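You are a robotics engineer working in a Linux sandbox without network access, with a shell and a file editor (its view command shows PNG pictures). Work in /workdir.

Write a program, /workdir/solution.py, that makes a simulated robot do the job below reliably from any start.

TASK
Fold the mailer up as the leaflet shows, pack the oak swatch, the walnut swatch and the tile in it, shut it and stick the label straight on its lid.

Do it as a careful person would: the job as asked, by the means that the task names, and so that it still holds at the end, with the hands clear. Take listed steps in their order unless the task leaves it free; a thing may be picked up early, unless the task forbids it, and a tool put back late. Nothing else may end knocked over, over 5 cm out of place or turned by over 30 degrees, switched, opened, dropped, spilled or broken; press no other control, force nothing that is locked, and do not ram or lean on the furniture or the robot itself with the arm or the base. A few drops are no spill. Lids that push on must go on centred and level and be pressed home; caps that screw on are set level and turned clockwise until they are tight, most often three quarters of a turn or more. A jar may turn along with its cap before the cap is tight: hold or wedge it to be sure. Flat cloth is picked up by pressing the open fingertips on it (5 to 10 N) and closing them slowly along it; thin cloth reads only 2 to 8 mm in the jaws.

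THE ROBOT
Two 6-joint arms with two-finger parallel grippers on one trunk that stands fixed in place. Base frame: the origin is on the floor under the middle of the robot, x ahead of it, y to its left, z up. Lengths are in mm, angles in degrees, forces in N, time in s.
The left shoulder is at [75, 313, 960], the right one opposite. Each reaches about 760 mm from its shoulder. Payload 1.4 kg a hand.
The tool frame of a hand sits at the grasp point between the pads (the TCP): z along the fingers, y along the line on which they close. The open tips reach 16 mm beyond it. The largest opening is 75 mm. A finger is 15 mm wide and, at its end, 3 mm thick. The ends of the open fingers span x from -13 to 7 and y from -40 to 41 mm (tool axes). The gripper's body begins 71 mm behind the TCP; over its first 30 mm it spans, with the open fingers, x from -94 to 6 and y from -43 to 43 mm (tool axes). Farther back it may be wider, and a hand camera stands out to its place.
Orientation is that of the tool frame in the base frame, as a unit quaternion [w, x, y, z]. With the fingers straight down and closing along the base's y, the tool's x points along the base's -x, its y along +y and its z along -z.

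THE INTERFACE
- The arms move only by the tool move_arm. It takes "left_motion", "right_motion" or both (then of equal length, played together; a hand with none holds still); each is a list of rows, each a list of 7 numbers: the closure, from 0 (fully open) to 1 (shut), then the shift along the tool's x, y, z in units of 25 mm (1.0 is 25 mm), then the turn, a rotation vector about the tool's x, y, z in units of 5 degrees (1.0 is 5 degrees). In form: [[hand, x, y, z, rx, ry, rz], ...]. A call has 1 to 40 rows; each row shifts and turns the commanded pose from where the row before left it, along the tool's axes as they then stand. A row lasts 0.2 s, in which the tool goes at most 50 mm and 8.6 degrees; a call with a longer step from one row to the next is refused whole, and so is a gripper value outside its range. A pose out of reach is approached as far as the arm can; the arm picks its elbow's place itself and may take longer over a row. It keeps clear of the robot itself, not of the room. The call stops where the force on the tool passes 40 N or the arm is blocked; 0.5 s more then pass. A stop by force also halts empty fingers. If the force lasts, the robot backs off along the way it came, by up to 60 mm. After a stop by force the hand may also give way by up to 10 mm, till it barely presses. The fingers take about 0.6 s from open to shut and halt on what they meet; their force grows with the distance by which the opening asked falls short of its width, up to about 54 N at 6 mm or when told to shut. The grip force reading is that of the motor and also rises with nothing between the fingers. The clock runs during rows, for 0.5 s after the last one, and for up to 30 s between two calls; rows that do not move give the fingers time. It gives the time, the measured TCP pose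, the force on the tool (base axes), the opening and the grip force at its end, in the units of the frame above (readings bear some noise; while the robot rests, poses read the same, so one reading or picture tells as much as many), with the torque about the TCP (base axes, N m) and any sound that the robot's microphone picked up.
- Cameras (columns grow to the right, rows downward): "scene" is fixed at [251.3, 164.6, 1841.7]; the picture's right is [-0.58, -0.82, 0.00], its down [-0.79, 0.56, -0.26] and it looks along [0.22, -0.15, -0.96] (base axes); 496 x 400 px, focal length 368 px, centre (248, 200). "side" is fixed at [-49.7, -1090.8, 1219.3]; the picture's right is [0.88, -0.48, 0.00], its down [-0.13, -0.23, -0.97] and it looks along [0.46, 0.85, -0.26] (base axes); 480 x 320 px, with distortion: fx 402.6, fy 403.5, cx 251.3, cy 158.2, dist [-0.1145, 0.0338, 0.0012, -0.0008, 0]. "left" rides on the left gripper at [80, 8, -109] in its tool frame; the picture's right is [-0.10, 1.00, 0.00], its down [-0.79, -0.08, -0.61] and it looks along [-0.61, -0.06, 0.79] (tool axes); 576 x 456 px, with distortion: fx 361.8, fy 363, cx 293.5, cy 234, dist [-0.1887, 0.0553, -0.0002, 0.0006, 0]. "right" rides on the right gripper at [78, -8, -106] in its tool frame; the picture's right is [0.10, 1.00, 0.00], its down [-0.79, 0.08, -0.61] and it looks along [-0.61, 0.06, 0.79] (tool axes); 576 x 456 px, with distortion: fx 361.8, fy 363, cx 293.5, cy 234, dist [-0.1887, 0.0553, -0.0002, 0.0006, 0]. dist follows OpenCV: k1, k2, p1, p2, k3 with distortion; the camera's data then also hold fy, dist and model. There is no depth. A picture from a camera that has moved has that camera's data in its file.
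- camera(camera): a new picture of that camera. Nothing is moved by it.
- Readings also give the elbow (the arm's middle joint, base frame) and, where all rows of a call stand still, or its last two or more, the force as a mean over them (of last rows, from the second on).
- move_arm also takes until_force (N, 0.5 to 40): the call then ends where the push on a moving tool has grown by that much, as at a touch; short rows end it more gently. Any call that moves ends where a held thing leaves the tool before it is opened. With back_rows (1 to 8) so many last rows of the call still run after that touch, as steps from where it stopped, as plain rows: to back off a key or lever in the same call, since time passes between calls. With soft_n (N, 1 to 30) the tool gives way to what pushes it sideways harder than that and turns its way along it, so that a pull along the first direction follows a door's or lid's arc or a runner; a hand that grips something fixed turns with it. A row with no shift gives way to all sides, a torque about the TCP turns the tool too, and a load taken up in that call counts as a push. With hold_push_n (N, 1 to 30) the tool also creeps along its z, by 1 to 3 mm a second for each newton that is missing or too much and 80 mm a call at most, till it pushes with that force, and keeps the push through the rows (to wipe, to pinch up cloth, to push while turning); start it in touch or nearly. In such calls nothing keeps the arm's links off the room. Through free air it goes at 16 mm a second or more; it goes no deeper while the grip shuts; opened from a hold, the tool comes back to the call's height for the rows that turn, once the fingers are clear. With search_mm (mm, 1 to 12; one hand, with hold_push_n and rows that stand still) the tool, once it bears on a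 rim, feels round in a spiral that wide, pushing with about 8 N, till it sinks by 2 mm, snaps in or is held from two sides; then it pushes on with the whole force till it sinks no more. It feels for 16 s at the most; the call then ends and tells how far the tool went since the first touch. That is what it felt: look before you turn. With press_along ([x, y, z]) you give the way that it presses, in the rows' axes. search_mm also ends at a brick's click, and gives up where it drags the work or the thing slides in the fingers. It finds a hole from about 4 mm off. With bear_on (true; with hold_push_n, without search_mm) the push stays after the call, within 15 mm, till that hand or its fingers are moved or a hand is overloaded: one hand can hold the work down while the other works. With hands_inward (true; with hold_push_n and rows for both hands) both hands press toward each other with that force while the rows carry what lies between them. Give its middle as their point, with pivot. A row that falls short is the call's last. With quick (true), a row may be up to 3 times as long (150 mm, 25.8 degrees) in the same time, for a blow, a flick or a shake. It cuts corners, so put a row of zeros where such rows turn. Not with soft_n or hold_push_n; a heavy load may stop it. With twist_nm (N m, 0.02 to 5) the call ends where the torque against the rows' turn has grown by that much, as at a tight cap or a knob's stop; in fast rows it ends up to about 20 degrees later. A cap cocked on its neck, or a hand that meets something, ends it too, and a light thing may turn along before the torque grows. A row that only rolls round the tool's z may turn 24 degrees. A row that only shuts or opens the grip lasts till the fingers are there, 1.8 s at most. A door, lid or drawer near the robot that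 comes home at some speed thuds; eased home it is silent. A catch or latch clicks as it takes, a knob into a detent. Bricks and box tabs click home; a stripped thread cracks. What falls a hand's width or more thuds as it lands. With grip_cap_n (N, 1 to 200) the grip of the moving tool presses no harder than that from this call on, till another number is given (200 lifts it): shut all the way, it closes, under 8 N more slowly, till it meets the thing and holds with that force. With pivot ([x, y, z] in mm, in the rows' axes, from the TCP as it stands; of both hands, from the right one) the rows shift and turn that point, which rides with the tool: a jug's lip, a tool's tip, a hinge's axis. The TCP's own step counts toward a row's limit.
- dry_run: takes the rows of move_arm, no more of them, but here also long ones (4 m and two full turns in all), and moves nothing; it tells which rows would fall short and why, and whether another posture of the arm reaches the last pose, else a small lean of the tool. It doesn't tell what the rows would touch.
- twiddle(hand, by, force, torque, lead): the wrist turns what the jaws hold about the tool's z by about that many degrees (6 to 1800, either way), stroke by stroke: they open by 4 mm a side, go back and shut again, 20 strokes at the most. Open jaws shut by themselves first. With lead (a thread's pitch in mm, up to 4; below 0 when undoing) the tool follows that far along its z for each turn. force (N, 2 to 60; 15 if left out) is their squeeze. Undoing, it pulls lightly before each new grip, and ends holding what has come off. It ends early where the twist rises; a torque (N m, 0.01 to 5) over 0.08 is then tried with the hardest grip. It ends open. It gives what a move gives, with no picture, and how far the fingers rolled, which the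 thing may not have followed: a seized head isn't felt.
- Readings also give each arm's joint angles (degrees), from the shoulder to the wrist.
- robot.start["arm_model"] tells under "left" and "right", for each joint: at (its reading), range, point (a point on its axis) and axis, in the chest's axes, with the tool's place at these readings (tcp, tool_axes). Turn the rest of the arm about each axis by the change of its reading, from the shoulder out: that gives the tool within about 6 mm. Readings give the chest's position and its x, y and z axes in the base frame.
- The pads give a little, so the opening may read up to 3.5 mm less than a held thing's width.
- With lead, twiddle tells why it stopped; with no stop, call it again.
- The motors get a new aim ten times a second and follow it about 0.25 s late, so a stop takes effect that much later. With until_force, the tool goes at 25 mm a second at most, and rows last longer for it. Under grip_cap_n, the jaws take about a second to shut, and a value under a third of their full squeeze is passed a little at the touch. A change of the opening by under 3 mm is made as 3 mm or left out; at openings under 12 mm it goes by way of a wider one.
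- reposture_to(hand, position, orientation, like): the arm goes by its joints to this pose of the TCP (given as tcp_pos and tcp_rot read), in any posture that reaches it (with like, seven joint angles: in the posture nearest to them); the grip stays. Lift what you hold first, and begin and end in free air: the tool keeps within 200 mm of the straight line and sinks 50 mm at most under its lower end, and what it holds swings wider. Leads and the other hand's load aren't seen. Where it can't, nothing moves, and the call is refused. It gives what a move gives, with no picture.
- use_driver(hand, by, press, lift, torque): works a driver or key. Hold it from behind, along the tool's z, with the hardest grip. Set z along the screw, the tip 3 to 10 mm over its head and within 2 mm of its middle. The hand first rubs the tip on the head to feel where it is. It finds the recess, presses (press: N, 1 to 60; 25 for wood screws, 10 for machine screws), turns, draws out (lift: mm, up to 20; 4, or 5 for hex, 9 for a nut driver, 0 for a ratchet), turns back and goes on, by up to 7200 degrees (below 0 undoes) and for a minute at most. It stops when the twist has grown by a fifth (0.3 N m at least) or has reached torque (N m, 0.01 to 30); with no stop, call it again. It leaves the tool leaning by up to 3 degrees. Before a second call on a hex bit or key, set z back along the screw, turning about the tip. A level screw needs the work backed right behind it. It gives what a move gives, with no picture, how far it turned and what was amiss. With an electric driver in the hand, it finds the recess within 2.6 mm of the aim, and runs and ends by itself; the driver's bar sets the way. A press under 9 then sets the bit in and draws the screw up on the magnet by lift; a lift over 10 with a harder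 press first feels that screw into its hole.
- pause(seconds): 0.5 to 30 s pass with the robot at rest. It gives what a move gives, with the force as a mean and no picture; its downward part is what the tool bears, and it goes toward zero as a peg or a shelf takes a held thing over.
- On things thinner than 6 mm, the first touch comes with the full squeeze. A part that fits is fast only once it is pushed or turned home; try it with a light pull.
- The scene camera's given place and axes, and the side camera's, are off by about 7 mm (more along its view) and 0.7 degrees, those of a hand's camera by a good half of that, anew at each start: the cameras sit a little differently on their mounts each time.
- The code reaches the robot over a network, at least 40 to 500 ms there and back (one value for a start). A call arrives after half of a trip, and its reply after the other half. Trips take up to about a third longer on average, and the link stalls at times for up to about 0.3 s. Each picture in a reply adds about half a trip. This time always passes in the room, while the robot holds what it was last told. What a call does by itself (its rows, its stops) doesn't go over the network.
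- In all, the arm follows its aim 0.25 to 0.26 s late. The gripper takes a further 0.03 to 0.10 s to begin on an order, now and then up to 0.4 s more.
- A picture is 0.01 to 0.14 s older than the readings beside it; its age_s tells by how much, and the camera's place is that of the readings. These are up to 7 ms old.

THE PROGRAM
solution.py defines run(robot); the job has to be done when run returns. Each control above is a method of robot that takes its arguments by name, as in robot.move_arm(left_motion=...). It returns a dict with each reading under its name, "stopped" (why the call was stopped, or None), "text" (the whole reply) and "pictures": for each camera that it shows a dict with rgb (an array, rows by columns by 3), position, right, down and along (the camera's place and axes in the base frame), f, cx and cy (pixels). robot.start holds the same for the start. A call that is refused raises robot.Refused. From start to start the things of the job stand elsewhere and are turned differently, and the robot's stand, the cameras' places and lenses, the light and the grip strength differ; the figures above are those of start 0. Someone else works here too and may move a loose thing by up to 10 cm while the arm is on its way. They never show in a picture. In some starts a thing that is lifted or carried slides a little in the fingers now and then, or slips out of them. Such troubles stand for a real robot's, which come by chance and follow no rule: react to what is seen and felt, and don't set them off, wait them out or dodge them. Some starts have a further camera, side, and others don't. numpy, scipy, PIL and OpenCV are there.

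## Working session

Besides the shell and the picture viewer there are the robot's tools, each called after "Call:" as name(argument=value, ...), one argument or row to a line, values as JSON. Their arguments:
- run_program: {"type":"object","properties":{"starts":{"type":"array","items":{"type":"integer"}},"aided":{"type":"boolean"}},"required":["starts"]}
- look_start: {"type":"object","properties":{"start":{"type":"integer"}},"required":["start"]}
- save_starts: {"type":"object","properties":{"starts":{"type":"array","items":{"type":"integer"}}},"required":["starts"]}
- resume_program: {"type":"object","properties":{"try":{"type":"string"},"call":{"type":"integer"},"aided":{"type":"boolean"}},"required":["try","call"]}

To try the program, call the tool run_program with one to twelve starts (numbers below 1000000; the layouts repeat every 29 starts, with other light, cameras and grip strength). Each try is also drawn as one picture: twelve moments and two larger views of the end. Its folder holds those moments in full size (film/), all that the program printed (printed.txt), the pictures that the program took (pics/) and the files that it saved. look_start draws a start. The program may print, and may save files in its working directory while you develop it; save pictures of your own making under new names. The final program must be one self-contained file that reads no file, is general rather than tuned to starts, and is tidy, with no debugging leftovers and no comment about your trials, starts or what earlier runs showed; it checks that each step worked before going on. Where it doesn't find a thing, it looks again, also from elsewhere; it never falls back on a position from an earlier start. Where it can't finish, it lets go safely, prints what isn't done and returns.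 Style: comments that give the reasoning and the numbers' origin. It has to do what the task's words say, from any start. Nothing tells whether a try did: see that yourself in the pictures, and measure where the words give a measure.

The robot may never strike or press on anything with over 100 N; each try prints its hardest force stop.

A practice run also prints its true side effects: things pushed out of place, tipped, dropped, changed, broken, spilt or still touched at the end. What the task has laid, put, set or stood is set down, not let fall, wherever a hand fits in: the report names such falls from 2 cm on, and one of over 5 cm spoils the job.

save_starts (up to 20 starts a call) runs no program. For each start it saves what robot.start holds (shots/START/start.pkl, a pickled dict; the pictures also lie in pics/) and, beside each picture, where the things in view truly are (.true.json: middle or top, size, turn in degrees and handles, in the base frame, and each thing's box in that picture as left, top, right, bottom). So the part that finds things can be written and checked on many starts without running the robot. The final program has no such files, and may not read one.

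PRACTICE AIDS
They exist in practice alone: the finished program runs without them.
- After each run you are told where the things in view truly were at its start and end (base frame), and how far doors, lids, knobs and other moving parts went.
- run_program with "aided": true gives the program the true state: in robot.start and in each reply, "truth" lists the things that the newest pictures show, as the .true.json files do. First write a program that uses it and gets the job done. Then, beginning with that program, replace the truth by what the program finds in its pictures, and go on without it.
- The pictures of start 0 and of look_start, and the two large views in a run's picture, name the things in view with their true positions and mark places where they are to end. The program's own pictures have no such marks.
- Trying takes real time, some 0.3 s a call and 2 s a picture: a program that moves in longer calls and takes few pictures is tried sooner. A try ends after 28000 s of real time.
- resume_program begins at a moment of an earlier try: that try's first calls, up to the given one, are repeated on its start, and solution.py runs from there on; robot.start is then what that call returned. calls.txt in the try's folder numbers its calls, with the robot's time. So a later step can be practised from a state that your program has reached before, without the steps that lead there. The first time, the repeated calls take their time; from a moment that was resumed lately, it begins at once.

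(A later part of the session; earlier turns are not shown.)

```bash
cd /workdir; cat src/i_fold.py
```

```text
# ---------------------------------------------------------------- folding


class Folder(Mover):
    """The leaflet's steps 2 to 5."""

    def fold_front(self, to=148):
        """With the blank sideways: the left hand holds the floor, and the right one pushes the wall over."""
        mailer, arm = self.mailer, self.right
        crease, R = Crease(mailer, "front"), tool(mailer.yaw, 8, 40)

        def finger(angle, effort=0.0, radius=46):
            return bearing_on(crease.polar(20, radius, angle, -CARD / 2), R, crease.radial(angle + 90), 0,
                              effort * crease_moment("front", angle) / radius)

        self.press({self.left: bearing_on(mailer.point(0, 28, CARD), tool(mailer.yaw, 20, -35), -Z)})
        before, under = (bearing_on(crease.flat(20, out, -CARD / 2), R, -Z) for out in (76, 52))
        self.approach(arm, before.but(Z), Z * 25, within=1.5)
        self.move(arm, under.but(Z), step=6, rest=1)
        # The soft arm lags by centimetres. Let it catch up in stages, or its fingertips slide down the wall.
        for first, last in ((20, 55), (65, 95), (105, 125), (133, to - 6)):
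            self.move(arm, *[finger(angle, 1) for angle in np.linspace(first, last, 4)], step=8, rest=1)
            self.body.settle(arm, within=4, rounds=2)
        self.move(arm, finger(to, 1), rest=1)
        self.body.settle(arm, only=[crease.radial(to + 90)], within=.8)
        self.dwell()
        arm.trim = np.zeros(6)
        self.move(arm, *[finger(angle) for angle in np.linspace(to - 10, 60, 6)], finger(60).but(Z * 55), step=12)
        self.lift_off(self.left)
        self.expect({"front": KEPT * to})

    def fold_back(self, to=148):
        """The left hand grips lid and tuck flap as one and drives the back wall over, the lid leaning back."""
        mailer, arm = self.mailer, self.left
        crease = Crease(mailer, "back")
        edge, grip = TUCK_EDGE - HALF_WIDTH, TUCK_HINGE - LID_HINGE - 14

        def lower_finger(point, slope, opening=70):
            return crease.pose(point, slope, 20, opening, -1)

        def holding(back, lid, opening=0.0, effort=1.0):
            """back is the wall's angle, lid the lid's over the table."""
            hinge = crease.polar(0, WALL, back)
            pose = crease.pose(hinge + grip * crease.radial(lid), lid, 20, opening)
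            moment = effort * crease_moment("lid", lid - back)
            push = (effort * crease_moment("back", back) - moment) / WALL * crease.radial(back + 90)
            return pose.but(push=push, moment=np.cross(hinge - pose.p, push) + moment * crease.axis)

        self.press({self.right: mailer.pose((0, -50, CARD + 2.4), -90, 20, 0, 44)})
        back, lid = mailer.angles["back"], mailer.angles["back"] + mailer.angles["lid"]
        if back < 15:
            # Along the table the fingertip passes clear under the tuck crease, in whose groove it would catch.
            # Card jams on a pad that is much steeper than 35 degrees.
            before, under = (lower_finger(crease.flat(0, out, 1), slope)
                             for out, slope in ((edge + 12, 42), (WALL + grip - 3, 33)))
            clear = self.feel_table(arm, before) + Z * 2.5
            self.move(arm, before.but(clear), rest=1)
            self.body.settle(arm, within=1, rounds=2)
            self.move(arm, under.but(clear), step=8, rest=1)
            self.body.settle(arm, within=2, rounds=2, only=(X, Y))
            spot = crease.polar(0, WALL, 18) + grip * crease.radial(32)
            self.move(arm, lower_finger(spot, 33), lower_finger(spot, 33, 0), step=8, rest=2)
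        else:
            around = holding(back, lid, 60, 0)
            self.approach(arm, around, -around.R[:, 2] * 90, within=2)
            self.move(arm, around.but(opening=0), rest=3)
        self.move(arm, *[holding(angle, min(angle + 10, 60)) for angle in np.linspace(max(back, 30), to, 13)],
                  step=10, rest=1)
        self.body.settle(arm, only=[crease.radial(to + 90)])
        self.dwell()
        arm.trim = np.zeros(6)
        self.move(arm, *[holding(back, 60 - (to - back) / 3, 0, (back - 90) / (to - 90))
                         for back in np.linspace(to - 5, 90, 6)], step=10, rest=1)
        free = arm.goal.but(opening=40)
        self.move(arm, free, free.back(90), step=20)
        self.lift_off(self.right, height=80)
        self.expect({"back": 83, "lid": -45, "tuck": 5})

    def wall_grip(self, arm, mailer, opening=0.0):
        """Jaws on the upright front wall, at the arm's own end of it and leaning away from the other end."""
        return mailer.pose((-50 * arm.side, -HALF_WIDTH, 40), -90 * arm.side, 33, 0, opening)

    def grip_wall(self, arm):
        pose = self.wall_grip(arm, self.mailer, 40)
        self.approach(arm, pose.but(self.mailer.axes @ (0, -6, 0)), Z * 45, within=2)
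        self.move(arm, pose, pose.but(opening=0), rest=2, step=6)

    def let_go(self, arm, opening=30, way=Z * 50):
        """Ease all push where the hand stands, open and withdraw."""
        here = Pose(arm.at().p, arm.goal.R, arm.goal.opening)
        arm.trim = np.zeros(6)
        self.move(arm, here, here.but(opening=opening), rest=1, step=8)
        self.move(arm, here.but(way, opening), step=15)

    def carry(self, goal):
        """The left hand takes the mailer by its front wall to the goal, a little above the table."""
        arm, start = self.left, self.mailer
        self.grip_wall(arm)
        way = [self.wall_grip(arm, start.toward(goal, t)).but(Z * 22) for t in np.linspace(0, 1, 8)]
        self.move(arm, *way, step=12)
        self.room.mailer = start.toward(goal, 1)
        self.set_down(self.wall_grip(arm, self.mailer), 0)
        self.let_go(arm)

    def shove(self, goal):
        """Where the lid's flaps hang over the front wall, both hands slide the box between their fingertips."""
        start = self.mailer

        def flanking(arm, mailer, force):
            R, inward = tool(mailer.yaw + 90 - 90 * arm.side, 58), mailer.axes[:, 0] * arm.side
            return bearing_on(mailer.point(-(HALF_LENGTH + CARD / 2) * arm.side, -10, 46), R, inward, 50, force)

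        for arm in self.body.arms:
            self.approach(arm, flanking(arm, start, 0).but(start.axes[:, 0] * -12 * arm.side), Z * 40, within=2)
        way = [(start, 0), *[(start.toward(goal, t), 12) for t in np.linspace(0, 1, 5)]]
        self.body.move_both({arm: [flanking(arm, *each) for each in way] for arm in self.body.arms}, step=8, rest=1)
        self.body.settle(*self.body.arms, within=3, rounds=2, only=[goal.axes[:, 1]])
        self.room.mailer = start.toward(goal, 1)
        for arm in self.body.arms:
            arm.trim = np.zeros(6)
        self.body.move_both({arm: [flanking(arm, goal, 0).but(goal.axes @ (-20 * arm.side, 0, up)) for up in (0, 50)]
                             for arm in self.body.arms}, step=10)

    def fold_ears(self, side, ears):
        """The other hand holds the blank down by the flat side wall at its own end."""
        arm = getattr(self, side)
        holder = self.body.other(arm)
        self.press({holder: bearing_on(self.mailer.point(190 * arm.side, 0, CARD), tool(self.mailer.yaw + 90, 10), -Z)}, 12)
        for ear in ears:
            self.fold_ear(arm, ear.split()[1])
            self.expect({ear: 88})
        self.lift_off(holder)

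    def fold_ear(self, arm, wall, to=148):
        """Pinch the ear from above and turn the hand about its crease. The grip keeps the wall upright, too."""
        mailer, s = self.mailer, -arm.side
        t, flip, tilt = (-1, 0, 5) if wall == "front" else (1, 180, 33)

        def holding(angle, opening=0.0, effort=0.0):
            along = vec(s * cos(angle), -t * sin(angle), 0)
            pose = mailer.pose(vec(s * EAR_HINGE, t * HALF_WIDTH, 44) + 35 * along, bearing(along) - 90 + flip, tilt,
                               0, opening)
            return pose.but(moment=-s * t * Z * effort * crease_moment("left back ear", angle))

        # Where the wrist can't roll back as far as the ear stands, the jaws meet it askew.
        name = "%s %s ear" % (arm.name, wall)
        first = next((angle for angle in np.arange(mailer.angles[name], to, 5)
                      if arm.solve(holding(angle), spare=6) is not None), to)
        start = holding(first, 34 + .4 * (first - mailer.angles[name]))
        start = start.but((mailer.on(name, s * 125, t * 108) - start.p) * (1, 1, 0))
        self.approach(arm, start, -start.R[:, 2] * 45, within=2)
        self.move(arm, start.but(opening=0), holding(first), step=6, rest=2)
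        self.move(arm, *[holding(angle, 0, 1) for angle in np.linspace(first + 10, to, 12)], step=8, rest=1)
        self.body.settle(arm, within=1.5, rounds=2)
        self.dwell()
        self.move(arm, *[holding(angle) for angle in np.linspace(to - 10, 90, 5)], step=8, rest=1)
        self.let_go(arm, 24, -arm.goal.R[:, 2] * 45)

    def roll_side(self, side):
        """Raise the outer wall and roll the inner wall over the ears, in one stroke of the inner finger."""
        mailer, arm = self.mailer, getattr(self, side)
        s, holder = -arm.side, self.body.other(arm)
        crease = Crease(mailer, side + " outer")

        def shape(outer, roll):
            return mailer.folded({side + " outer": outer, side + " top": roll / 2, side + " inner": roll / 2})

        def raising(outer):
            """Until the inner wall is steeper than the finger's back, its edge rides on that."""
            roll = .4 * outer
            edge = shape(outer, roll).on(side + " inner", s * SIDE_EDGE, -7, -CARD / 2)
            slope = max(outer + roll, 55)
            tip = edge - 19 * crease.radial(slope) - 3 * crease.radial(slope + 90)
            tip[2] = max(tip[2], mailer.origin[2] + 4)
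            return crease.pose(tip, 43, 25, np.interp(outer, (45, 80), (0, 66)), 1)

        def pushing(outer):
            """A wall that has been rolled and has sprung back is raised by the outer finger."""
            return crease.pose(crease.polar(-7, 44, outer, -CARD / 2), 45, 25, FULL_OPENING, -1)

        def rolling(roll, squeeze=0.0):
            """From 90 degrees on, the outer finger keeps the outer wall from springing back."""
            tip = shape(90, roll).on(side + " inner", s * 206, -7, -CARD / 2)
            slope = np.interp(roll, (40, 90, 140), (45, 60, 88))
            width = ((crease.origin - tip) @ crease.out + CARD / 2) / sin(slope)
            opening = np.interp(roll, (65, 95), (66, width))
            pose = crease.pose(tip, slope, 25, opening, 1)
            return pose.but(opening=opening - squeeze, push=-Z * 2 * sin(roll))

        # The other hand holds the far back ear down on the floor, which keeps the back wall upright.
        def ear_grip(back, opening=0.0):
            pose = mailer.pose((-s * EAR_HINGE, 22, 42), 0, 25, 0, opening)
            return pose.swung(mailer.point(0, HALF_WIDTH), (back - 90) * mailer.axes[:, 0])

        first_side = mailer.angles[holder.name + " outer"] < 75
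        grip = ear_grip(92 if first_side else 90)
        self.approach(holder, ear_grip(mailer.angles["back"], 34), Z * 40, within=2)
        self.move(holder, ear_grip(mailer.angles["back"]), rest=4, grip_cap_n=20)
        self.move(holder, grip.but(push=-Z * 8), step=4, rest=1)
        begun = mailer.angles[side + " top"] + mailer.angles[side + " inner"]
        if begun < 45:
            # Tipping the box by 6 degrees lifts the inner wall's edge for the fingers to get under it.
            self.move(holder, grip.swung(mailer.point(-s * HALF_LENGTH, 0), -s * 6 * mailer.axes[:, 1]).but(push=-Z * 3),
                      step=6, rest=1)
            self.approach(arm, raising(10).but(crease.out * 28), Z * 30, within=2)
            self.move(arm, raising(10), step=8)
            self.move(holder, grip.but(push=-Z * 10), step=6, rest=1)
            self.move(arm, *[raising(outer) for outer in range(20, 91, 10)], step=10, rest=1)
        else:
            first = min(mailer.angles[side + " outer"], 80) - 15
            self.approach(arm, pushing(first).but(crease.out * 10), crease.radial(50) * 45, within=2)
            self.move(arm, *[pushing(outer) for outer in np.linspace(first, 88, 5)], step=8, rest=1)

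        def roll_to(last):
            self.move(arm, *[rolling(max(last - short, begun - 10)) for short in (20, 10, 0)], step=8, rest=1)
            self.body.settle(arm, within=2, rounds=1)

        roll_to(72)
        if first_side:
            # The wall's top only fits in while the back wall stands at 82 to 91 degrees, and pressing on the
            # ear holds that at 92. So ease off for the part of the roll that doesn't push the box sideways.
            self.move(holder, grip.but(push=-Z * 4), rest=3, grip_cap_n=200)
            self.move(holder, ear_grip(85).but(push=-Z * 2), step=3, rest=2)
        roll_to(100)
        roll_to(125)
        self.move(holder, ear_grip(90).but(push=-Z * 8), step=3, rest=1)
        roll_to(155)
        roll_to(180)
        self.move(arm, rolling(180, 9), rest=3)
        self.dwell()
        self.expect({name: 90 for name in CREASES if name in ("front", "back") or side in name and "wing" not in name})
        self.drag_tabs(arm)
        self.let_go(holder)
        self.move(holder, holder.goal, grip_cap_n=200)

    def seat_tabs(self, side):
        """Tabs that stand beside their slots come over them when the double wall is squeezed squarely."""
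        arm = getattr(self, side)
        astride = Crease(self.mailer, side + " outer").pose(self.mailer.point(-90 * arm.side, -7, 26), 90, 25, 30)
        self.approach(arm, astride, Z * 55, within=1.5)
        self.move(arm, astride.but(opening=0), astride.but(opening=0, push=-Z * 8), rest=3)
        self.drag_tabs(arm)
        self.done[side + " seated"] += 1

    def drag_tabs(self, arm):
        """Under a light grip the pads slip down the double wall, and drag the inner wall's tabs into the floor."""
        mailer = self.mailer
        for cap, force in ((10, 8), (10, 20), (7, 20)):
            if self.body.heard.count("click") < 2:
                self.body.move(arm, arm.goal.but(opening=0, push=-Z * force), rest=4, grip_cap_n=cap)
        self.let_go(arm, 30, Z * (100 - mailer.own(arm.at().p)[2]))
        self.move(arm, arm.goal, grip_cap_n=200)
        self.press({arm: bearing_on(mailer.point(-88 * arm.side, 0, 67), tool(mailer.yaw + 90, 5), -Z)}, 10)
        self.move(arm, arm.goal.but(push=-Z * 19), rest=3)
        self.lift_off(arm)
```

```bash
cd /workdir; cat src/m_job.py src/h_move.py; cat src/x_dev.py | head -120
```

```text
# ---------------------------------------------------------------- what is still to do

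# name; the stage, which has its own place on the table; the method and its arguments; the creases that it bends
Step = namedtuple("Step", "name stage method arguments creases", defaults=((), ()))


class Leaflet(Labeller):
    def loose(self, side):
        """Whether that wall is rolled up, but its two tabs haven't both been heard to click home."""
        return side + " outer" in latched(self.mailer) and self.done[side + " clicks"] < 2

    def lacking(self):
        """The leaflet's steps that the mailer still lacks, in their order."""
        angle = self.mailer.angles
        if max(angle["left outer"], angle["right outer"]) < 45:
            if angle["front"] < STARTED:
                yield Step("lift the front wall's edge", "walls", "start_flap", ["front"], ["front"])
            if angle["front"] < 80:
                yield Step("fold up the front wall", "walls", "fold_front", (), ["front"])
            if angle["back"] < 25 and angle["tuck"] < STARTED:
                yield Step("lift the tuck flap's edge", "walls", "start_flap", ["tuck"], ["tuck"])
            if angle["back"] < 62:
                yield Step("fold up the back wall", "walls", "fold_back", (), ["back", "lid", "tuck"])
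        for side in ("right", "left"):
            ears = [ear for ear in (side + " front ear", side + " back ear") if angle[ear] < 74]
            if ears and angle[side + " outer"] < 45:
                yield Step("fold in the %s ears" % side, "ears", "fold_ears", (side, ears), ears)
        for side in ("left", "right"):
            outer, top, inner = parts = [side + part for part in (" outer", " top", " inner")]
            if angle[outer] < 75 or angle[top] + angle[inner] < 150:
                yield Step("roll up the %s side wall" % side, side, "roll_side", [side], parts)
            elif self.loose(side) and self.done[side + " seated"] < 3:
                yield Step("press the %s wall's tabs home" % side, side, "seat_tabs", [side], parts)
        for name in SAMPLES:
            if name not in self.packed:
                yield Step("pack the " + name, "lid", "pack", [name])
            elif "tile" not in self.packed and not self.done[name + " nudged"]:
                yield Step("push the %s outward" % name, "lid", "nudge", [name])
        spread = [side for side in (-1, 1) if not self.done["gathered"] or any(
            side * box.centre[0] + np.abs(box.axes[0]) @ box.half > WING_U for box in self.packed.values())]
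        if spread and max(angle["lid"], angle["left wing"]) < 20:
            yield Step("push the samples together", "lid", "gather", [spread])
        if angle["lid"] < 80:
            if angle["lid"] < -14:
                yield Step("raise the lid", "lid", "raise_lid", (), ["lid"])
            for side in ("left", "right"):
                if angle[side + " wing"] < 83:
                    yield Step("fold in the %s wing" % side, "lid", "fold_wing", [side], ["lid", side + " wing"])
            if angle["tuck"] < 68:
                yield Step("fold in the tuck flap", "lid", "fold_tuck", [140], ["lid", "tuck"])
            elif angle["tuck"] > 90 and angle["lid"] < 30:
                # It holds the lid down only while it springs against the front wall.
                yield Step("bend the tuck flap back", "lid", "fold_tuck", [55], ["lid", "tuck"])
            yield Step("shut the lid", "lid", "shut_lid", (), ["lid", "tuck"])
        elif angle["lid"] < 89 and self.done["pressed"] < (6 if self.done["smoothed"] else 2):
            yield Step("press the lid home", "lid", "press_lid", (), ["lid"])
        if not self.laid:
            yield Step("lay the label on the lid", "lid", "stick_label", (), ["lid"])
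        if not self.done["smoothed"]:
            yield Step("press the label on", "lid", "smooth_label", (), ["lid"])

    def perform(self, step):
        getattr(self, step.method)(*step.arguments)


class StillBody(Body):
    """Stands in for the arms: moves nothing, and notes the least margin of all the poses that it is given."""

    def __init__(self, body, room):
        self.left, self.right = self.arms = [copy(arm) for arm in body.arms]
        self.room, self.least, self.heard = room, np.inf, ""
        self.things = {}

    def move(self, arm, *poses, **options):
        for pose in poses[::-2]:
            self.note(arm, pose)
        arm.q, arm.goal, arm.opening = arm.solve(poses[-1], spare=0), poses[-1], poses[-1].opening
        return True

    def note(self, arm, pose):
        margin = self.room.margin(arm, [pose], boxes=self.things)
        self.least = min(margin, self.least)
        if margin < -30:
            raise Trouble("out of reach")

    def move_both(self, goals, **options):
        return all([self.move(arm, *poses) for arm, poses in goals.items()])

    def settle(self, *arms, **options):
        return 0

    def pause(self, seconds):
        pass


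class Rehearsal(Leaflet):
    """Goes through a stage in thought, with the mailer at some place."""

    def __init__(self, job, place):
        self.room = copy(job.room)
        self.room.mailer = Mailer(place.origin, place.yaw, job.mailer.angles)
        self.room.things = {name: box for name, box in job.room.things.items() if name not in SAMPLES}
        self.room.body = self.body = StillBody(job.body, self.room)
        self.left, self.right = self.body.arms
        self.packed, self.done = dict.fromkeys(SAMPLES, Box(np.zeros(3), SAMPLE)), job.done.copy()
        self.label, self.laid, self.label_grip = job.label, None, None

    def travel(self, arm, pose):
        self.body.move(arm, pose)

    def label_slip(self, grip, slope):
        return np.zeros(3), 0

    def margin(self, stage):
        """The least clearance or leeway in it. Feeder and leaflet count as 10 mm larger all round."""
        self.body.things = {name: Box(box.centre, 2 * box.half + 20, box.axes) for name, box in self.room.things.items()}
        rim = rim_points(self.mailer, slice(None), np.zeros(len(RIM_OWNER)))[0]
        self.body.least = min([box.distance(rim).min() for box in self.body.things.values()]
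                              + [self.mailer.origin[0] - self.room.edge - 30])
        try:
            for step in [step for step in self.lacking() if step.stage == stage]:
                for arm in self.body.arms:
                    arm.q, arm.goal = arm.solve(arm.home()), arm.home()
                if "label" in step.name:
                    self.body.things = {}
                self.perform(step)
        except Trouble:
            return -np.inf
        return self.body.least

# ---------------------------------------------------------------- making room

STROKE = vec(100, 100, 32)          # the most that one stroke shifts and turns the blank
GRIP_SPOTS = np.array([(u, v, CARD) for u in range(-210, 211, 30) for v in range(-90, 271, 30)
                       if PANEL_MAP[v + 116:v + 145, u + 226:u + 255].min() >= 0])


def strokes_between(a, b):
    return max(norm((b.origin - a.origin)[:2]) / STROKE[0], abs(b.yaw - a.yaw) / STROKE[2])


def stations(route, per_stroke=4):
    """Places of the mailer along a route."""
    places = []
    for a, b in zip(route, route[1:]):
        count = int(np.ceil(per_stroke * strokes_between(a, b))) + 1
        places += [a.toward(b, (i + 1) / count) for i in range(count)]
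    return places


def footprint(places):
    return np.vstack([place.origin + RIM_PLACE[::3] @ place.axes.T + Z * 8 for place in places])


class Mover(Looker):
    """Sets samples aside and slides the flat blank to where both hands can work on it."""

    def route(self, goal):
        """The shortest way for the blank that keeps it on the table and off the feeder and the leaflet."""
        room, start = self.room, self.mailer
        fixed = [box for name, box in room.things.items() if name not in SAMPLES]

        def clearance(places):
            rim = footprint(places)
            # The blank's weight centres 45 mm behind the middle of its floor.
            return min([box.distance(rim).min() for box in fixed]
                       + [place.point(0, 45)[0] - room.edge - 20 for place in places])

        short = wrap(goal.yaw - start.yaw)
        routes = []
        for swivel in (short, short - 360 * np.sign(short))[:1 + (abs(short) > 130)]:
            end = Mailer(goal.origin, start.yaw + swivel, start.angles)
            routes += [[start, end]]
            routes += [[start, Mailer((x, y, goal.origin[2]), start.yaw + share * swivel), end]
                       for x in np.linspace(max(room.edge + 50, 340), min(room.edge + 200, 520), 5)
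                       for y in range(-70, 180, 40) for share in (0, .25, .5, .75, 1)]
        routes.sort(key=lambda route: sum(map(strokes_between, route, route[1:])) + .2 * len(route))
        enough, best = min(25, clearance([start]) - 1, clearance([goal]) - 1), (-np.inf, None)
        for route in routes:
            best = max(best, (clearance(stations(route)), route), key=lambda each: each[0])
            if best[0] >= enough:
                break
        return best[1]

    def pressing(self, arm, spot, places):
        """Poses of shut fingers that ride on a spot of the blank through those places."""
        points = [place.point(*spot) for place in places]
        R = tool(arm.outward(np.mean(points, 0))[0] * .7, max(reaching(arm, p) for p in points))
        return [bearing_on(p, R, -Z) for p in points]

    def grip_spots(self, places):
        """Where both hands can press on the blank all through a stroke, well apart; None if nowhere."""
        paths = np.array([place.origin + GRIP_SPOTS @ place.axes.T for place in places])
        usable = (paths[..., 0] > max(self.room.edge + 25, 300)).all(0)
        far = [np.linalg.norm((paths - arm.shoulder)[..., :2], axis=-1).max(0) for arm in self.body.arms]
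        fit = [np.where(usable & (r < 590), -.4 * np.maximum(r - 450, 0)
                        - np.maximum(360 - paths[..., 0].min(0), 0), -np.inf) for r in far]
        apart = (paths[:, :, None, 1] - paths[:, None, :, 1]).min(0)
        score = np.where(apart > 140, fit[0][:, None] + fit[1] - np.abs(apart - 250) / 2, -np.inf)
        for flat in np.argsort(-score, axis=None)[:25]:
            i, j = np.unravel_index(flat, score.shape)
            if not np.isfinite(score[i, j]):
                break
            poses = {arm: self.pressing(arm, GRIP_SPOTS[k], places) for arm, k in zip(self.body.arms, (i, j))}
            boxes = self.room.things | {"table": self.room.table}
            if all(self.room.margin(arm, [pose, pose.but(Z * 40), self.dragging(pose, poses[arm])], ("table",),
                                    other, boxes) > 12
                   for arm in poses for pose, other in zip(poses[arm], poses[self.body.other(arm)])):
                return poses
        return None

    @staticmethod
    def dragging(pose, path):
        way = path[-1].p - path[0].p
        return pose.but(push=(PRESS - 3) * (FRICTION * way / max(norm(way), 8) - Z))

    def slide_once(self, goal):
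        """One stroke along the route: pressing fingertips grip the card a little better than the table does."""
        start, after = self.route(goal)[:2]
        whole = 1 / max(strokes_between(start, after), 1)
        for share in (whole, whole * .6, whole * .3):
            poses = self.grip_spots([start.toward(after, share * t) for t in (0, .5, 1)])
            if poses:
                break
        else:
            raise Trouble("the hands find no hold on the blank")
        self.press({arm: path[0] for arm, path in poses.items()}, PRESS - 3)
        self.body.move_both({arm: [self.dragging(pose, path) for pose in path] for arm, path in poses.items()},
                            step=12, rest=1)
        self.body.settle(*poses, within=5, rounds=2, only=(X, Y), most=15)
        self.lift_off(*poses)
        self.room.mailer = start.toward(after, share)

    def sample_grasp(self, name, tidy=False):
        """The best grasp across the sample's width, or None. One that is not tidy may be askew or off centre."""
        box, arm, found = self.room.things[name], self.left, []
        out, _ = arm.outward(box.centre)
        along = out + wrap(box.yaw - out, 180)
        for heading in (along, along - 180 * np.sign(along - out)):
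            for skew in (0,) if tidy else (0, 12, 24, 34):
                for tilt in (25, 31, 37) if tidy else (25, 31, 37, 43, 15, 5):
                    for back in (0,) if tidy else (0, 12, 22):
                        cost = skew + back + abs(tilt - 25) / 2 + abs(heading - out) / 10
                        place = box.centre - back * turn(Z * heading)[:, 0] - Z * (SAMPLE[2] / 2 - 3.5)
                        R = tool(heading - skew * np.sign(heading - out), tilt)
                        found.append((cost, Pose(place + Z * TIP_HALF * sin(tilt), R, 72 if skew else 66)))
        for _, pose in sorted(found, key=lambda each: each[0]):
            if self.room.margin(arm, [pose, pose.but(Z * 28)], (name, "table") + tuple(NAMES)) > 4:
                return pose
        return None

    def draw_out(self, name):
        """Press on a sample that can't be gripped where it lies, and draw it into the open and within reach."""
        room, arm, box = self.room, self.left, self.room.things[name]
        others, card = [each for key, each in room.things.items() if key != name], footprint([self.mailer])

        def worth(way):
            path = box.centre + np.outer((.5, 1), way)
            inside = (room.table.half - np.abs(path - room.table.centre))[:, :2].min()
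            clear = min([75, inside, np.linalg.norm(path[:, None] - card, axis=2).min()]
                        + [each.distance(path).min() for each in others])
            return clear - abs(arm.outward(path[-1])[1] - 450) / 3

        way = max((80 * turn(Z * heading)[:, 0] for heading in range(0, 360, 15)), key=worth)
        out = arm.outward(box.centre)[0]
        for nearer, tilt in product((0, 13), (20, 30, 38, 46, 52)):
            pose = bearing_on(box.centre + turn(Z * out) @ (-nearer, 0, SAMPLE[2] / 2), tool(out, tilt), -Z)
            path = [pose.but(way * t, push=12 * (FRICTION * unit(way) - Z)) for t in (0, .5, 1)]
            if room.margin(arm, [pose.but(Z * 35), *path], (name, "table")) > 3:
                self.press({arm: pose}, 12)
                self.body.move(arm, *path, step=10, rest=2)
                self.lift_off(arm)
                room.things[name] = Box(box.centre + way, SAMPLE, box.axes)
                return
        raise Trouble("the %s is out of reach" % name)

    def take_sample(self, name, pose):
        """Someone may have moved it while the hand was on its way, so look once more from just above it."""
        arm, box = self.left, self.room.things[name]
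        self.travel(arm, pose.but(Z * 28))
        seen, score = find_sample(Ground(self.hand_view(arm), box.centre + Z * SAMPLE[2] / 2, (80, 80), 2), name, True)
        there = score > .25 and norm(seen.centre - box.centre) < 14 and abs(wrap(seen.yaw - box.yaw, 180)) < 20
        # If the scene camera has found it at the same place once again, that counts.
        if not there and norm(self.doubted.get(name, 0) - box.centre) > 5:
            self.doubted[name] = box.centre
            del self.room.things[name]
            raise Trouble("the %s has been moved" % name)
        self.move(arm, pose, step=15, rest=1)
        self.body.settle(arm, within=1.5)
        self.move(arm, pose.but(opening=25), rest=4, grip_cap_n=10)
        self.move(arm, pose.but(opening=0), rest=1, grip_cap_n=200)
        del self.room.things[name]
        if not SAMPLE[1] - 6 < arm.opening < 66:
            self.move(arm, pose.but(), pose.but(Z * 28), step=15)
            raise Trouble("the fingers missed the " + name)
        self.taken_from = pose

    def check_held(self, name):
        if self.left.opening < SAMPLE[1] - 8:
            raise Trouble("the %s slipped out of the fingers" % name)

    def parking_place(self, name, busy):
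        """The nearest free spot at which the left hand can take the sample up again with ease."""
        room, arm, box = self.room, self.left, self.room.things[name]
        others = [room.things[other].centre for other in SAMPLES if other != name and other in room.things]
        spots = np.array([(x, y, box.centre[2]) for x in np.arange(max(room.edge + 60, 350), 620, 15)
                          for y in np.arange(250, room.table.centre[1] + room.table.half[1] - 60, 15)])
        spots = spots[np.linalg.norm((spots - arm.shoulder)[:, :2], axis=1) < 570]
        clear = np.linalg.norm(spots[:, None] - busy, axis=2).min(1)
        free = clear > 62
        for other in others:
            free &= np.linalg.norm(spots - other, axis=1) > 90
        cost = np.linalg.norm(spots - box.centre, axis=1) + 4 * np.maximum(100 - clear, 0)
        return spots[free][np.argsort(cost[free])]

    def park(self, name, busy):
        """Carry a sample aside, low over the table, and leave it pointing away from the shoulder."""
        room, arm, box = self.room, self.left, self.room.things[name]
        grasp = self.sample_grasp(name)
        if grasp is None:
            return self.draw_out(name)
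        heading = bearing(grasp.R[:, 1]) - 90
        boxes = {key: each for key, each in room.obstacles().items() if key != name}
        for spot in self.parking_place(name, busy)[:60]:
            swivel = wrap(arm.outward(spot)[0] - heading)
            way = [grasp.swung(box.centre, Z * swivel * t).but((spot - box.centre) * t + Z * 28, 0)
                   for t in np.linspace(0, 1, 5)]
            end = way[-1].but(-Z * 28, 60)
            if min(room.margin(arm, way[1:], boxes=boxes) + 4, room.margin(arm, [end], ("table",), boxes=boxes)) > 6:
                break
        else:
            raise Trouble("there is no room to set the %s aside" % name)
        self.take_sample(name, grasp)
        self.move(arm, *way, step=20)
        self.check_held(name)
        self.set_down(end, 60)
        self.move(arm, end.but(Z * 28), step=15)
        room.things[name] = Box(spot, SAMPLE, turn(Z * (box.yaw + swivel)))

# ---------------------------------------------------------------- dev only
import os, pickle, time, sys, glob
np.set_printoptions(precision=1, suppress=True, linewidth=200)
START = int((re.findall(r'start(\d+)', os.getcwd()) or [0])[0])
SHORT={'front':'F','back':'B','right front ear':'RFe','left front ear':'LFe','right back ear':'RBe','left back ear':'LBe','right outer':'Ro','left outer':'Lo','right top':'Rt','left top':'Lt','right inner':'Ri','left inner':'Li','lid':'lid','tuck':'tuck','right wing':'Rw','left wing':'Lw'}
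def mine(n): return n[7:].replace('wall top','top').replace(' wall','').replace(' flap','').replace('lid wing','wing')
def log(*a):
    with open('log.txt','a') as f: f.write(' '.join(str(x) for x in a)+'\n')
def enc(x):
    if isinstance(x,dict): return {k:enc(v) for k,v in x.items()} if not isinstance(x,Counter) else x
    if isinstance(x,(Pose,Box,Mailer,LabelGrip)): return ('@',type(x).__name__,enc(x.__dict__))
    return x
def dec(x):
    if isinstance(x,dict) and not isinstance(x,Counter): return {k:dec(v) for k,v in x.items()}
    if isinstance(x,tuple) and len(x)==3 and isinstance(x[0],str) and x[0]=='@':
        o=object.__new__(globals()[x[1]]); o.__dict__.update(dec(x[2])); return o
    return x
class Dev:
    def __init__(s,robot):
        s.r=robot; s.start=robot.start; s.Refused=robot.Refused; s.n=0; s.things={}; s.ang={}; s.fresh=set(); s.c=None; s.take(robot.start)
    def take(s,r):
        t=r.get('truth',[]); s.fresh=set()
        for x in (t.get('things',[]) if isinstance(t,dict) else t):
            s.things[x['name']]=x
            if x['name'].startswith('mailer ') and 'now' in x: s.ang[mine(x['name'])]=x['now']; s.fresh.add(mine(x['name']))
    def __getattr__(s,name):
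        def call(**k):
            try: r=getattr(s.r,name)(**k)
            except s.Refused as e: log('!! refused',e); raise
            s.n+=1; s.take(r)
            for key,v in r.items():
                if 'reach' in key or key=='heard' and 'click' not in str(v): log('!! #%d'%s.n,key,str(v)[:160])
                elif key=='heard': log('#%d'%s.n,v)
            if r.get('stopped'): log('!! #%d stopped'%s.n,r['stopped'])
            return r
        return call
    def tomine(s,p):
        (o,y),(o2,y2)=s.c['true'],s.c['mine']; return o2+turn(Z*(y2-y))@(np.array(p,float)-o)
    def mailer(s):
        m=s.things['mailer']; return Mailer(s.tomine([*m['centre'][:2],740]),m['yaw']+s.c['mine'][1]-s.c['true'][1],s.ang)
    def state(s):
        m=s.things.get('mailer')
        return ' '.join('%s%s%g'%(SHORT[n],'=' if n in s.fresh else '~',round(s.ang[n])) for n in SHORT if abs(s.ang.get(n,0))>=1)+(' | %g %g %g y%g t%g'%(*m['centre'],m['yaw'],m['tilt']) if m else '')
class J(Job):
    def __init__(s,robot):
        Job.__init__(s,Dev(robot)); s.tag='start'; s.V=[]; s.hook()
    def hook(s):
        play,settle,fit=Body.play,Body.settle,fit_mailer
        def logged(b,tracks,rest=0,patience=3,**o):
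            r=play(b,tracks,rest,patience,**o); s.save(None)
            f=sys._getframe(1); names=[]
            while f and len(names)<9: names.append(f.f_code.co_name); f=f.f_back
            if 'travel' not in names and 'settle' not in names: s.note(tracks,[n for n in names if n not in('move','move_both','swing','logged')][0])
            return r
        def settled_(b,*arms,**o):
            r=settle(b,*arms,**o); s.note(arms,'settled'); return r
        def fitted(*a):
            r=fit(*a); s.share=r[1]; return r
        Body.play,Body.settle=logged,settled_; globals()['fit_mailer']=fitted
    def note(s,arms,tag):
        M=s.mailer; d=s.robot
        if M: log('#%d'%d.n,tag,*['%s %s e%s F%s o%.0f'%(a.name[0],np.round(M.own(a.at().p)),np.round((a.at().p-a.goal.p)@M.axes),np.round(np.array(s.body.reply[a.name+'_ft_force'])@M.axes),a.opening) for a in arms],d.state())
    def save(s,name):
        os.makedirs('st',exist_ok=True); d=s.robot
        pickle.dump(enc(dict(job={k:v for k,v in s.__dict__.items() if k not in('robot','body','left','right','room','V','last','get_bearings')},room={k:v for k,v in s.room.__dict__.items() if k!='body'},left=s.left.__dict__,right=s.right.__dict__,dev=dict(n=d.n,things=d.things,ang=d.ang,c=d.c))),open('st/%d%s.pkl'%(d.n,name or ''),'wb'))
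    def restore(s,run,call,start=None):
        F=sorted(glob.glob('/workdir/runs/%s_start%d/st/%d[._]*pkl'%(run,START if start is None else start,call))); x=dec(pickle.load(open(F[-1],'rb')))
        s.__dict__.update(x['job']); s.room.__dict__.update(x['room']); s.left.__dict__.update(x['left']); s.right.__dict__.update(x['right']); s.robot.__dict__.update(x['dev']); s.get_bearings=lambda:None; s.done=Counter(s.done)
        return s
    def picture(s,camera):
        s.last=Job.picture(s,camera); return s.last
    def keep(s,cam,v):
        s.V.append(dict(cam=cam,data=s.last,eye=v.eye,axes=v.axes,hidden=np.packbits(v.hidden),n=s.robot.n)); return v
    def scene(s): return s.keep('scene',Job.scene(s))
    def hand_view(s,arm): return s.keep(arm.name,Job.hand_view(s,arm))
    def survey(s):
        d=s.robot; m=d.things.get('mailer'); Job.survey(s); s.V=[]
        if not s.calibrated: return
        if m: d.c=dict(true=(vec(*m['centre'][:2],740),m['yaw']),mine=(s.mailer.origin,m['yaw']+wrap(s.mailer.yaw-m['yaw'])))
        log('== cal',np.round(s.mailer.origin).astype(int),'y%.0f edge %.0f'%(s.mailer.yaw,s.room.edge))
    def perform(s,step):
        s.tag=step.method; log('>> #%d'%s.robot.n,step.name); s.V=[]
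        try: Job.perform(s,step)
        except Trouble as e: log('!! trouble #%d'%s.robot.n,e); raise
        finally:
            if s.V: pickle.dump(dict(views=s.V,raw=s.robot.things,c=s.robot.c),open('in_%03d_%s.pkl'%(s.robot.n,s.tag),'wb'))
    def search(s):
        log('!! search',s.missing()); Job.search(s)
    def label_slip(s,grip,slope):
        r=Job.label_slip(s,grip,slope); log('== slip',r[0]@s.mailer.axes,'%.1f'%r[1]); return r
    def look(s,bent):
        d=s.robot; G=s.mailer; s.V=[]; t=time.process_time(); s.share=0
        try: Job.look(s,bent)
        finally:
            M=s.mailer; T=d.mailer() if d.c else M; dy=d.c['mine'][1]-d.c['true'][1] if d.c else 0
            things={k:(d.tomine(x['centre']),x.get('yaw',0)+dy) for k,x in d.things.items() if k in SAMPLES+('label',)} if d.c else {}
            pickle.dump(dict(tag=s.tag,creases=list(bent),views=s.V,true=(T.origin,T.yaw,T.angles),fit=(M.origin,M.yaw,M.angles),guess=(G.origin,G.yaw,G.angles),raw=d.things,c=d.c,things=things),open('look_%03d_%s.pkl'%(d.n,s.tag),'wb'))
            err=['%s%+.0f'%(SHORT[k],M.angles[k]-T.angles[k]) for k in CREASES if abs(M.angles[k]-T.angles[k])>7 and k not in settled(M,())]
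            if norm(M.origin-T.origin)>4 or abs(wrap(M.yaw-T.yaw))>2: err.append('pose%s%.0f'%(T.own(M.origin)[:2],wrap(M.yaw-T.yaw)))
            for k,(c,y) in things.items():
                b=s.room.things.get(k) if k!='label' else s.laid or s.label
                if b and (norm((b.centre-c)[:2])>9 or abs(wrap(b.yaw-y,180))>8): err.append('%s%s%.0f'%(k[:3],np.round(b.centre-c)[:2],wrap(b.yaw-y,180)))
            if s.share<.8: err.append('share%.2f'%s.share)
            if s.tag in('pack','nudge','gather') and s.packed: err.append(' '.join('%s%s'%(k[0],np.round(b.centre[:2]).astype(int)) for k,b in s.packed.items() if s.tag=='gather' or k==list(s.packed)[-1]))
            if s.laid: err.append('laid%s%.1f'%(np.round(M.own(s.laid.centre)[:2]),wrap(s.laid.yaw-M.yaw)))
            log('look',s.tag,' '.join('%s=%.0f'%(SHORT[k],a) for k,a in M.angles.items() if abs(a)>=1),'| %.0f %.0f 0 y%.0f'%(*M.origin[:2],M.yaw),'off',G.own(M.origin)[:2],round(wrap(M.yaw-G.yaw),1))
            if err: log('!!',*err)
            s.save('_look')
def finish(j):
    try: j.work(); log('== DONE')
    except (Trouble,j.robot.Refused) as e:
        log('!! FAILED',e)
        if j.mailer: j.withdraw(); j.go_looking()
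    log('== calls',j.robot.n,'cpu %.0f'%time.process_time())
def run(robot): finish(J(robot))
```

```bash
cd /workdir; cat src/a_geom.py; sed -n 1,181p src/c_model.py
```

```text
import re
from collections import Counter, namedtuple
from contextlib import suppress
from copy import copy
from itertools import product

import numpy as np
import cv2
from scipy.optimize import least_squares
from scipy.stats import siegelslopes

# ---------------------------------------------------------------- geometry
# Lengths in mm, angles in degrees, forces in N.

X, Y, Z = np.eye(3)


class Trouble(Exception):
    """A step that could not be done."""


def vec(*numbers):
    return np.array(numbers, float)


def norm(v):
    return float(np.linalg.norm(v))


def unit(v):
    return np.asarray(v, float) / norm(v)


def sin(angle):
    return np.sin(np.radians(angle))


def cos(angle):
    return np.cos(np.radians(angle))


def bearing(v):
    return float(np.degrees(np.arctan2(v[1], v[0])))


def wrap(angle, period=360):
    return (angle + period / 2) % period - period / 2


def turn(rotvec):
    """Rotation matrix of a rotation vector."""
    return cv2.Rodrigues(np.radians(np.asarray(rotvec, float)))[0]


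def rotvec(R):
    """Rotation vector of a matrix (by way of the quaternion, which stays exact for small turns)."""
    v = vec(R[2, 1] - R[1, 2], R[0, 2] - R[2, 0], R[1, 0] - R[0, 1])
    angle = np.arctan2(norm(v), np.trace(R) - 1)
    if angle > 3:
        return np.degrees(cv2.Rodrigues(R)[0].ravel())
    return np.degrees(angle) * v / max(norm(v), 1e-12)


def from_quaternion(q):
    half = np.degrees(np.arctan2(norm(q[1:]), q[0]))
    return turn(2 * half * np.array(q[1:]) / max(norm(q[1:]), 1e-12))


def tool(heading, tilt=0, lean=0):
    """Tool axes, fingers down, with the camera behind and the jaws closing across the heading.

    tilt swings the tips toward the heading, lean swings them to its left (along the jaws)."""
    return turn(Z * heading) @ turn(X * lean) @ turn(-Y * tilt) @ np.diag([-1.0, 1.0, -1.0])


# ---------------------------------------------------------------- the mailer
# Its own axes, from the middle of its floor: u to the right as seen from the front wall, v toward
# the lid, w up. The die-cut outline was traced from close pictures of the flat blank.

CARD = 2.6                      # thickness
HALF_LENGTH, HALF_WIDTH, WALL = 93.3, 56.5, 63.2       # between the creases
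EAR_HINGE, WING_HINGE, LID_HINGE, TUCK_HINGE = 90.0, 82.0, 119.7, 229.3
SIDE_EDGE, TUCK_EDGE = 225.0, 286.0
RIM_SPACING = 5.0               # of the points that stand for its outline


def both_halves(right_half):
    return right_half + [(-u, v) for u, v in reversed(right_half)]


def panels():
    """name: (parent, a point of its crease, the flat direction away from that crease, outline)"""
    found = {
        "floor": (None, (0, 0), (0, 1), both_halves([(93.3, -56.5), (93.3, 56.5)])),
        "front": ("floor", (0, -56.5), (0, -1),
                  both_halves([(0.1, -109), (5, -110.3), (8.7, -114), (10, -119), (90, -119), (90, -56.5)])),
        "back": ("floor", (0, 56.5), (0, 1), both_halves([(90, 56.5), (90, 119.7)])),
        "lid": ("back", (0, LID_HINGE), (0, 1), both_halves([(82, LID_HINGE), (82, TUCK_HINGE)])),
        "tuck": ("lid", (0, TUCK_HINGE), (0, 1),
                 both_halves([(77, TUCK_HINGE), (77, 265), (74, 275), (66, 283), (55, 286)])),
    }
    ear = [(90, 59.5), (142, 59.5), (142, 102), (118, 116), (90, 117.5)]
    for side, s in (("right", 1), ("left", -1)):
        for name, parent, crease, outline in (
                ("front ear", "front", 90, [(u, -v) for u, v in ear]),
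                ("back ear", "back", 90, ear),
                ("outer", "floor", 93.3, [(93.3, -57), (156.4, -57), (156.4, 57), (93.3, 57)]),
                ("top", side + " outer", 156.4, [(156.4, -55), (163.1, -55), (163.1, 55), (156.4, 55)]),
                ("inner", side + " top", 163.1,
                 [(163.1, -53.5), (225, -50.5), (225, -39), (227, -39), (227, -19), (225, -19), (225, 19),
                  (227, 19), (227, 39), (225, 39), (225, 50.5), (163.1, 53.5)]),
                ("wing", "lid", 82, [(82, 122), (98, 128), (112, 138), (124, 152), (136, 170), (137, 204),
                                     (82, 223)])):
            found[side + " " + name] = (parent, (s * crease, 0), (s, 0), [(s * u, v) for u, v in outline])
    return found


PANELS = panels()
NAMES = list(PANELS)
CREASES = NAMES[1:]


def panel_map():
    """Which panel each square millimetre of the flat blank belongs to (-1: none)."""
    grid = np.full((440, 480), -1, np.int16)
    for i, name in enumerate(NAMES):
        corners = np.round((np.array(PANELS[name][3]) + (240, 130)) * 16).astype(np.int32)
        cv2.fillPoly(grid, [corners], i, shift=4)
    return grid


def outline_points():
    """Points along each panel's rim: their panel, flat place and outward direction."""
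    owner, places, normals = [], [], []
    for i, name in enumerate(NAMES):
        corners = np.array(PANELS[name][3], float)
        sense = np.sign(cv2.contourArea(corners.astype(np.float32), oriented=True))
        for a, b in zip(corners, np.roll(corners, -1, 0)):
            count = int(round(norm(b - a) / RIM_SPACING))
            for k in range(count):
                along = unit(b - a)
                owner.append(i)
                places.append([*(a + (b - a) * (k + .5) / count), 0])
                normals.append([sense * along[1], -sense * along[0], 0])
    return np.array(owner), np.array(places), np.array(normals)


PANEL_MAP = panel_map()
RIM_OWNER, RIM_PLACE, RIM_NORMAL = outline_points()
OUTER_RIM = PANEL_MAP[tuple((RIM_PLACE + 6 * RIM_NORMAL + (240.5, 130.5, 0)).astype(int).T[1::-1])] < 0


class Mailer:
    """Where the mailer lies and how far each crease is folded (0 flat, 90 as in the finished box)."""

    def __init__(self, origin, yaw, angles=None):
        self.origin, self.yaw = np.array(origin, float), float(yaw)     # origin lies on the table top
        self.angles = dict.fromkeys(CREASES, 0.0) | dict(angles or {})
        self.axes, self.known_frames = turn(Z * yaw), None

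    def folded(self, angles):
        return Mailer(self.origin, self.yaw, self.angles | angles)

    def shifted(self, dx, dy, dyaw):
        return Mailer(self.origin + (dx, dy, 0), self.yaw + dyaw, self.angles)

    def toward(self, other, t):
        return Mailer(self.origin + (other.origin - self.origin) * t, self.yaw + (other.yaw - self.yaw) * t,
                      self.angles)

    def nearest(self, place):
        """That place, with its yaw counted the short way round from here."""
        return Mailer(place.origin, self.yaw + wrap(place.yaw - self.yaw), self.angles)

    def point(self, u, v, w=0.0):
        return self.origin + self.axes @ (u, v, w)

    def own(self, p):
        return (p - self.origin) @ self.axes

    def pose(self, place, heading, tilt=0, lean=0, opening=0.0, push=(0, 0, 0)):
        """A pose in the mailer's axes; heading 0 points from the front wall to the lid, 90 to the left."""
        return Pose(self.point(*place), tool(self.yaw + 90 + heading, tilt, lean), opening, self.axes @ push)

    def frames(self):
        """For each panel, the turn and shift that take its flat middle plane to the room."""
        if not self.known_frames:
            frames = {"floor": (self.axes, self.origin + Z * CARD / 2)}
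            for name in CREASES:
                parent, crease, away, _ = PANELS[name]
                fold, crease = turn(vec(away[1], -away[0], 0) * self.angles[name]), vec(*crease, 0)
                R, t = frames[parent]
                frames[name] = R @ fold, t + R @ (crease - fold @ crease)
            self.known_frames = [np.array(each) for each in zip(*frames.values())]
        return self.known_frames

    def on(self, name, u, v, w=0.0):
        """Where a point of the flat blank has got to with its panel; w is toward the inside face."""
        R, t = self.frames()
        i = NAMES.index(name)
        return R[i] @ (u, v, w) + t[i]

    def hit(self, eye, rays):
        """The first panel that each ray meets (-1: none) and how far along the ray."""
        first, nearest = np.full(len(rays), -1), np.full(len(rays), np.inf)
        for i, (R, t) in enumerate(zip(*self.frames())):
            start, way = (eye - t) @ R, rays @ R
            far = -start[2] / np.where(np.abs(way[:, 2]) < 1e-9, 1e-9, way[:, 2])
            cell = np.clip(start[:2] + far[:, None] * way[:, :2] + (240.5, 130.5), 0, (479, 439)).astype(int)
            met = (PANEL_MAP[cell[:, 1], cell[:, 0]] == i) & (far > 0) & (far < nearest)
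            first[met], nearest[met] = i, far[met]
        return first, nearest


class Crease:
    """Places and hand poses about one crease. Angles count from the panel's flat position.

    facing (1 or -1) says whether the hand faces along the crease's u or v, or against it."""

    def __init__(self, mailer, name, facing=1):
        parent, point, away, _ = PANELS[name]
        R, t = (each[NAMES.index(parent)] for each in mailer.frames())
        self.origin, self.out, self.up = R @ (*point, 0) + t, R @ (*away, 0), R[:, 2]
        self.along = R @ (abs(away[1]), abs(away[0]), 0)
        self.ahead, self.axis = facing * self.along, np.cross(self.out, self.up)

    def radial(self, angle):
        return cos(angle) * self.out + sin(angle) * self.up

    def flat(self, along, out, up=0.0):
        return self.origin + along * self.along + out * self.out + up * self.up

    def polar(self, along, radius, angle, inward=0.0):
        return self.flat(along, 0) + radius * self.radial(angle) + inward * self.radial(angle + 90)

    def own(self, p):
        """Along the crease, distance from it and angle about it."""
        along, out, up = (p - self.origin) @ np.array([self.along, self.out, self.up]).T
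        return vec(along, np.hypot(out, up), bearing((out, up)))

    def pose(self, p, angle, tilt, opening=0.0, finger=0, push=(0, 0, 0)):
        """Fingers parallel to the panel at that angle, pointing at the crease and tilted ahead.

        At p is the leading corner of the inner fingertip (finger 1), of the outer one (-1) or between them."""
        z = cos(tilt) * -self.radial(angle) + sin(tilt) * self.ahead
        x = cos(tilt) * -self.ahead - sin(tilt) * self.radial(angle)
        to_finger = finger * opening / 2 * self.radial(angle + 90)
        return Pose(p - to_finger - TIP_HALF * np.sign(tilt) * x, np.array([x, np.cross(z, x), z]).T, opening,
                    push, np.cross(to_finger, push))


def flap_depth(name):
    """From a panel's crease to its far edge, without the inner walls' tabs."""
    _, point, away, outline = PANELS[name]
    return float(((np.array(outline) - point) @ away).max()) - 2 * ("inner" in name)
```

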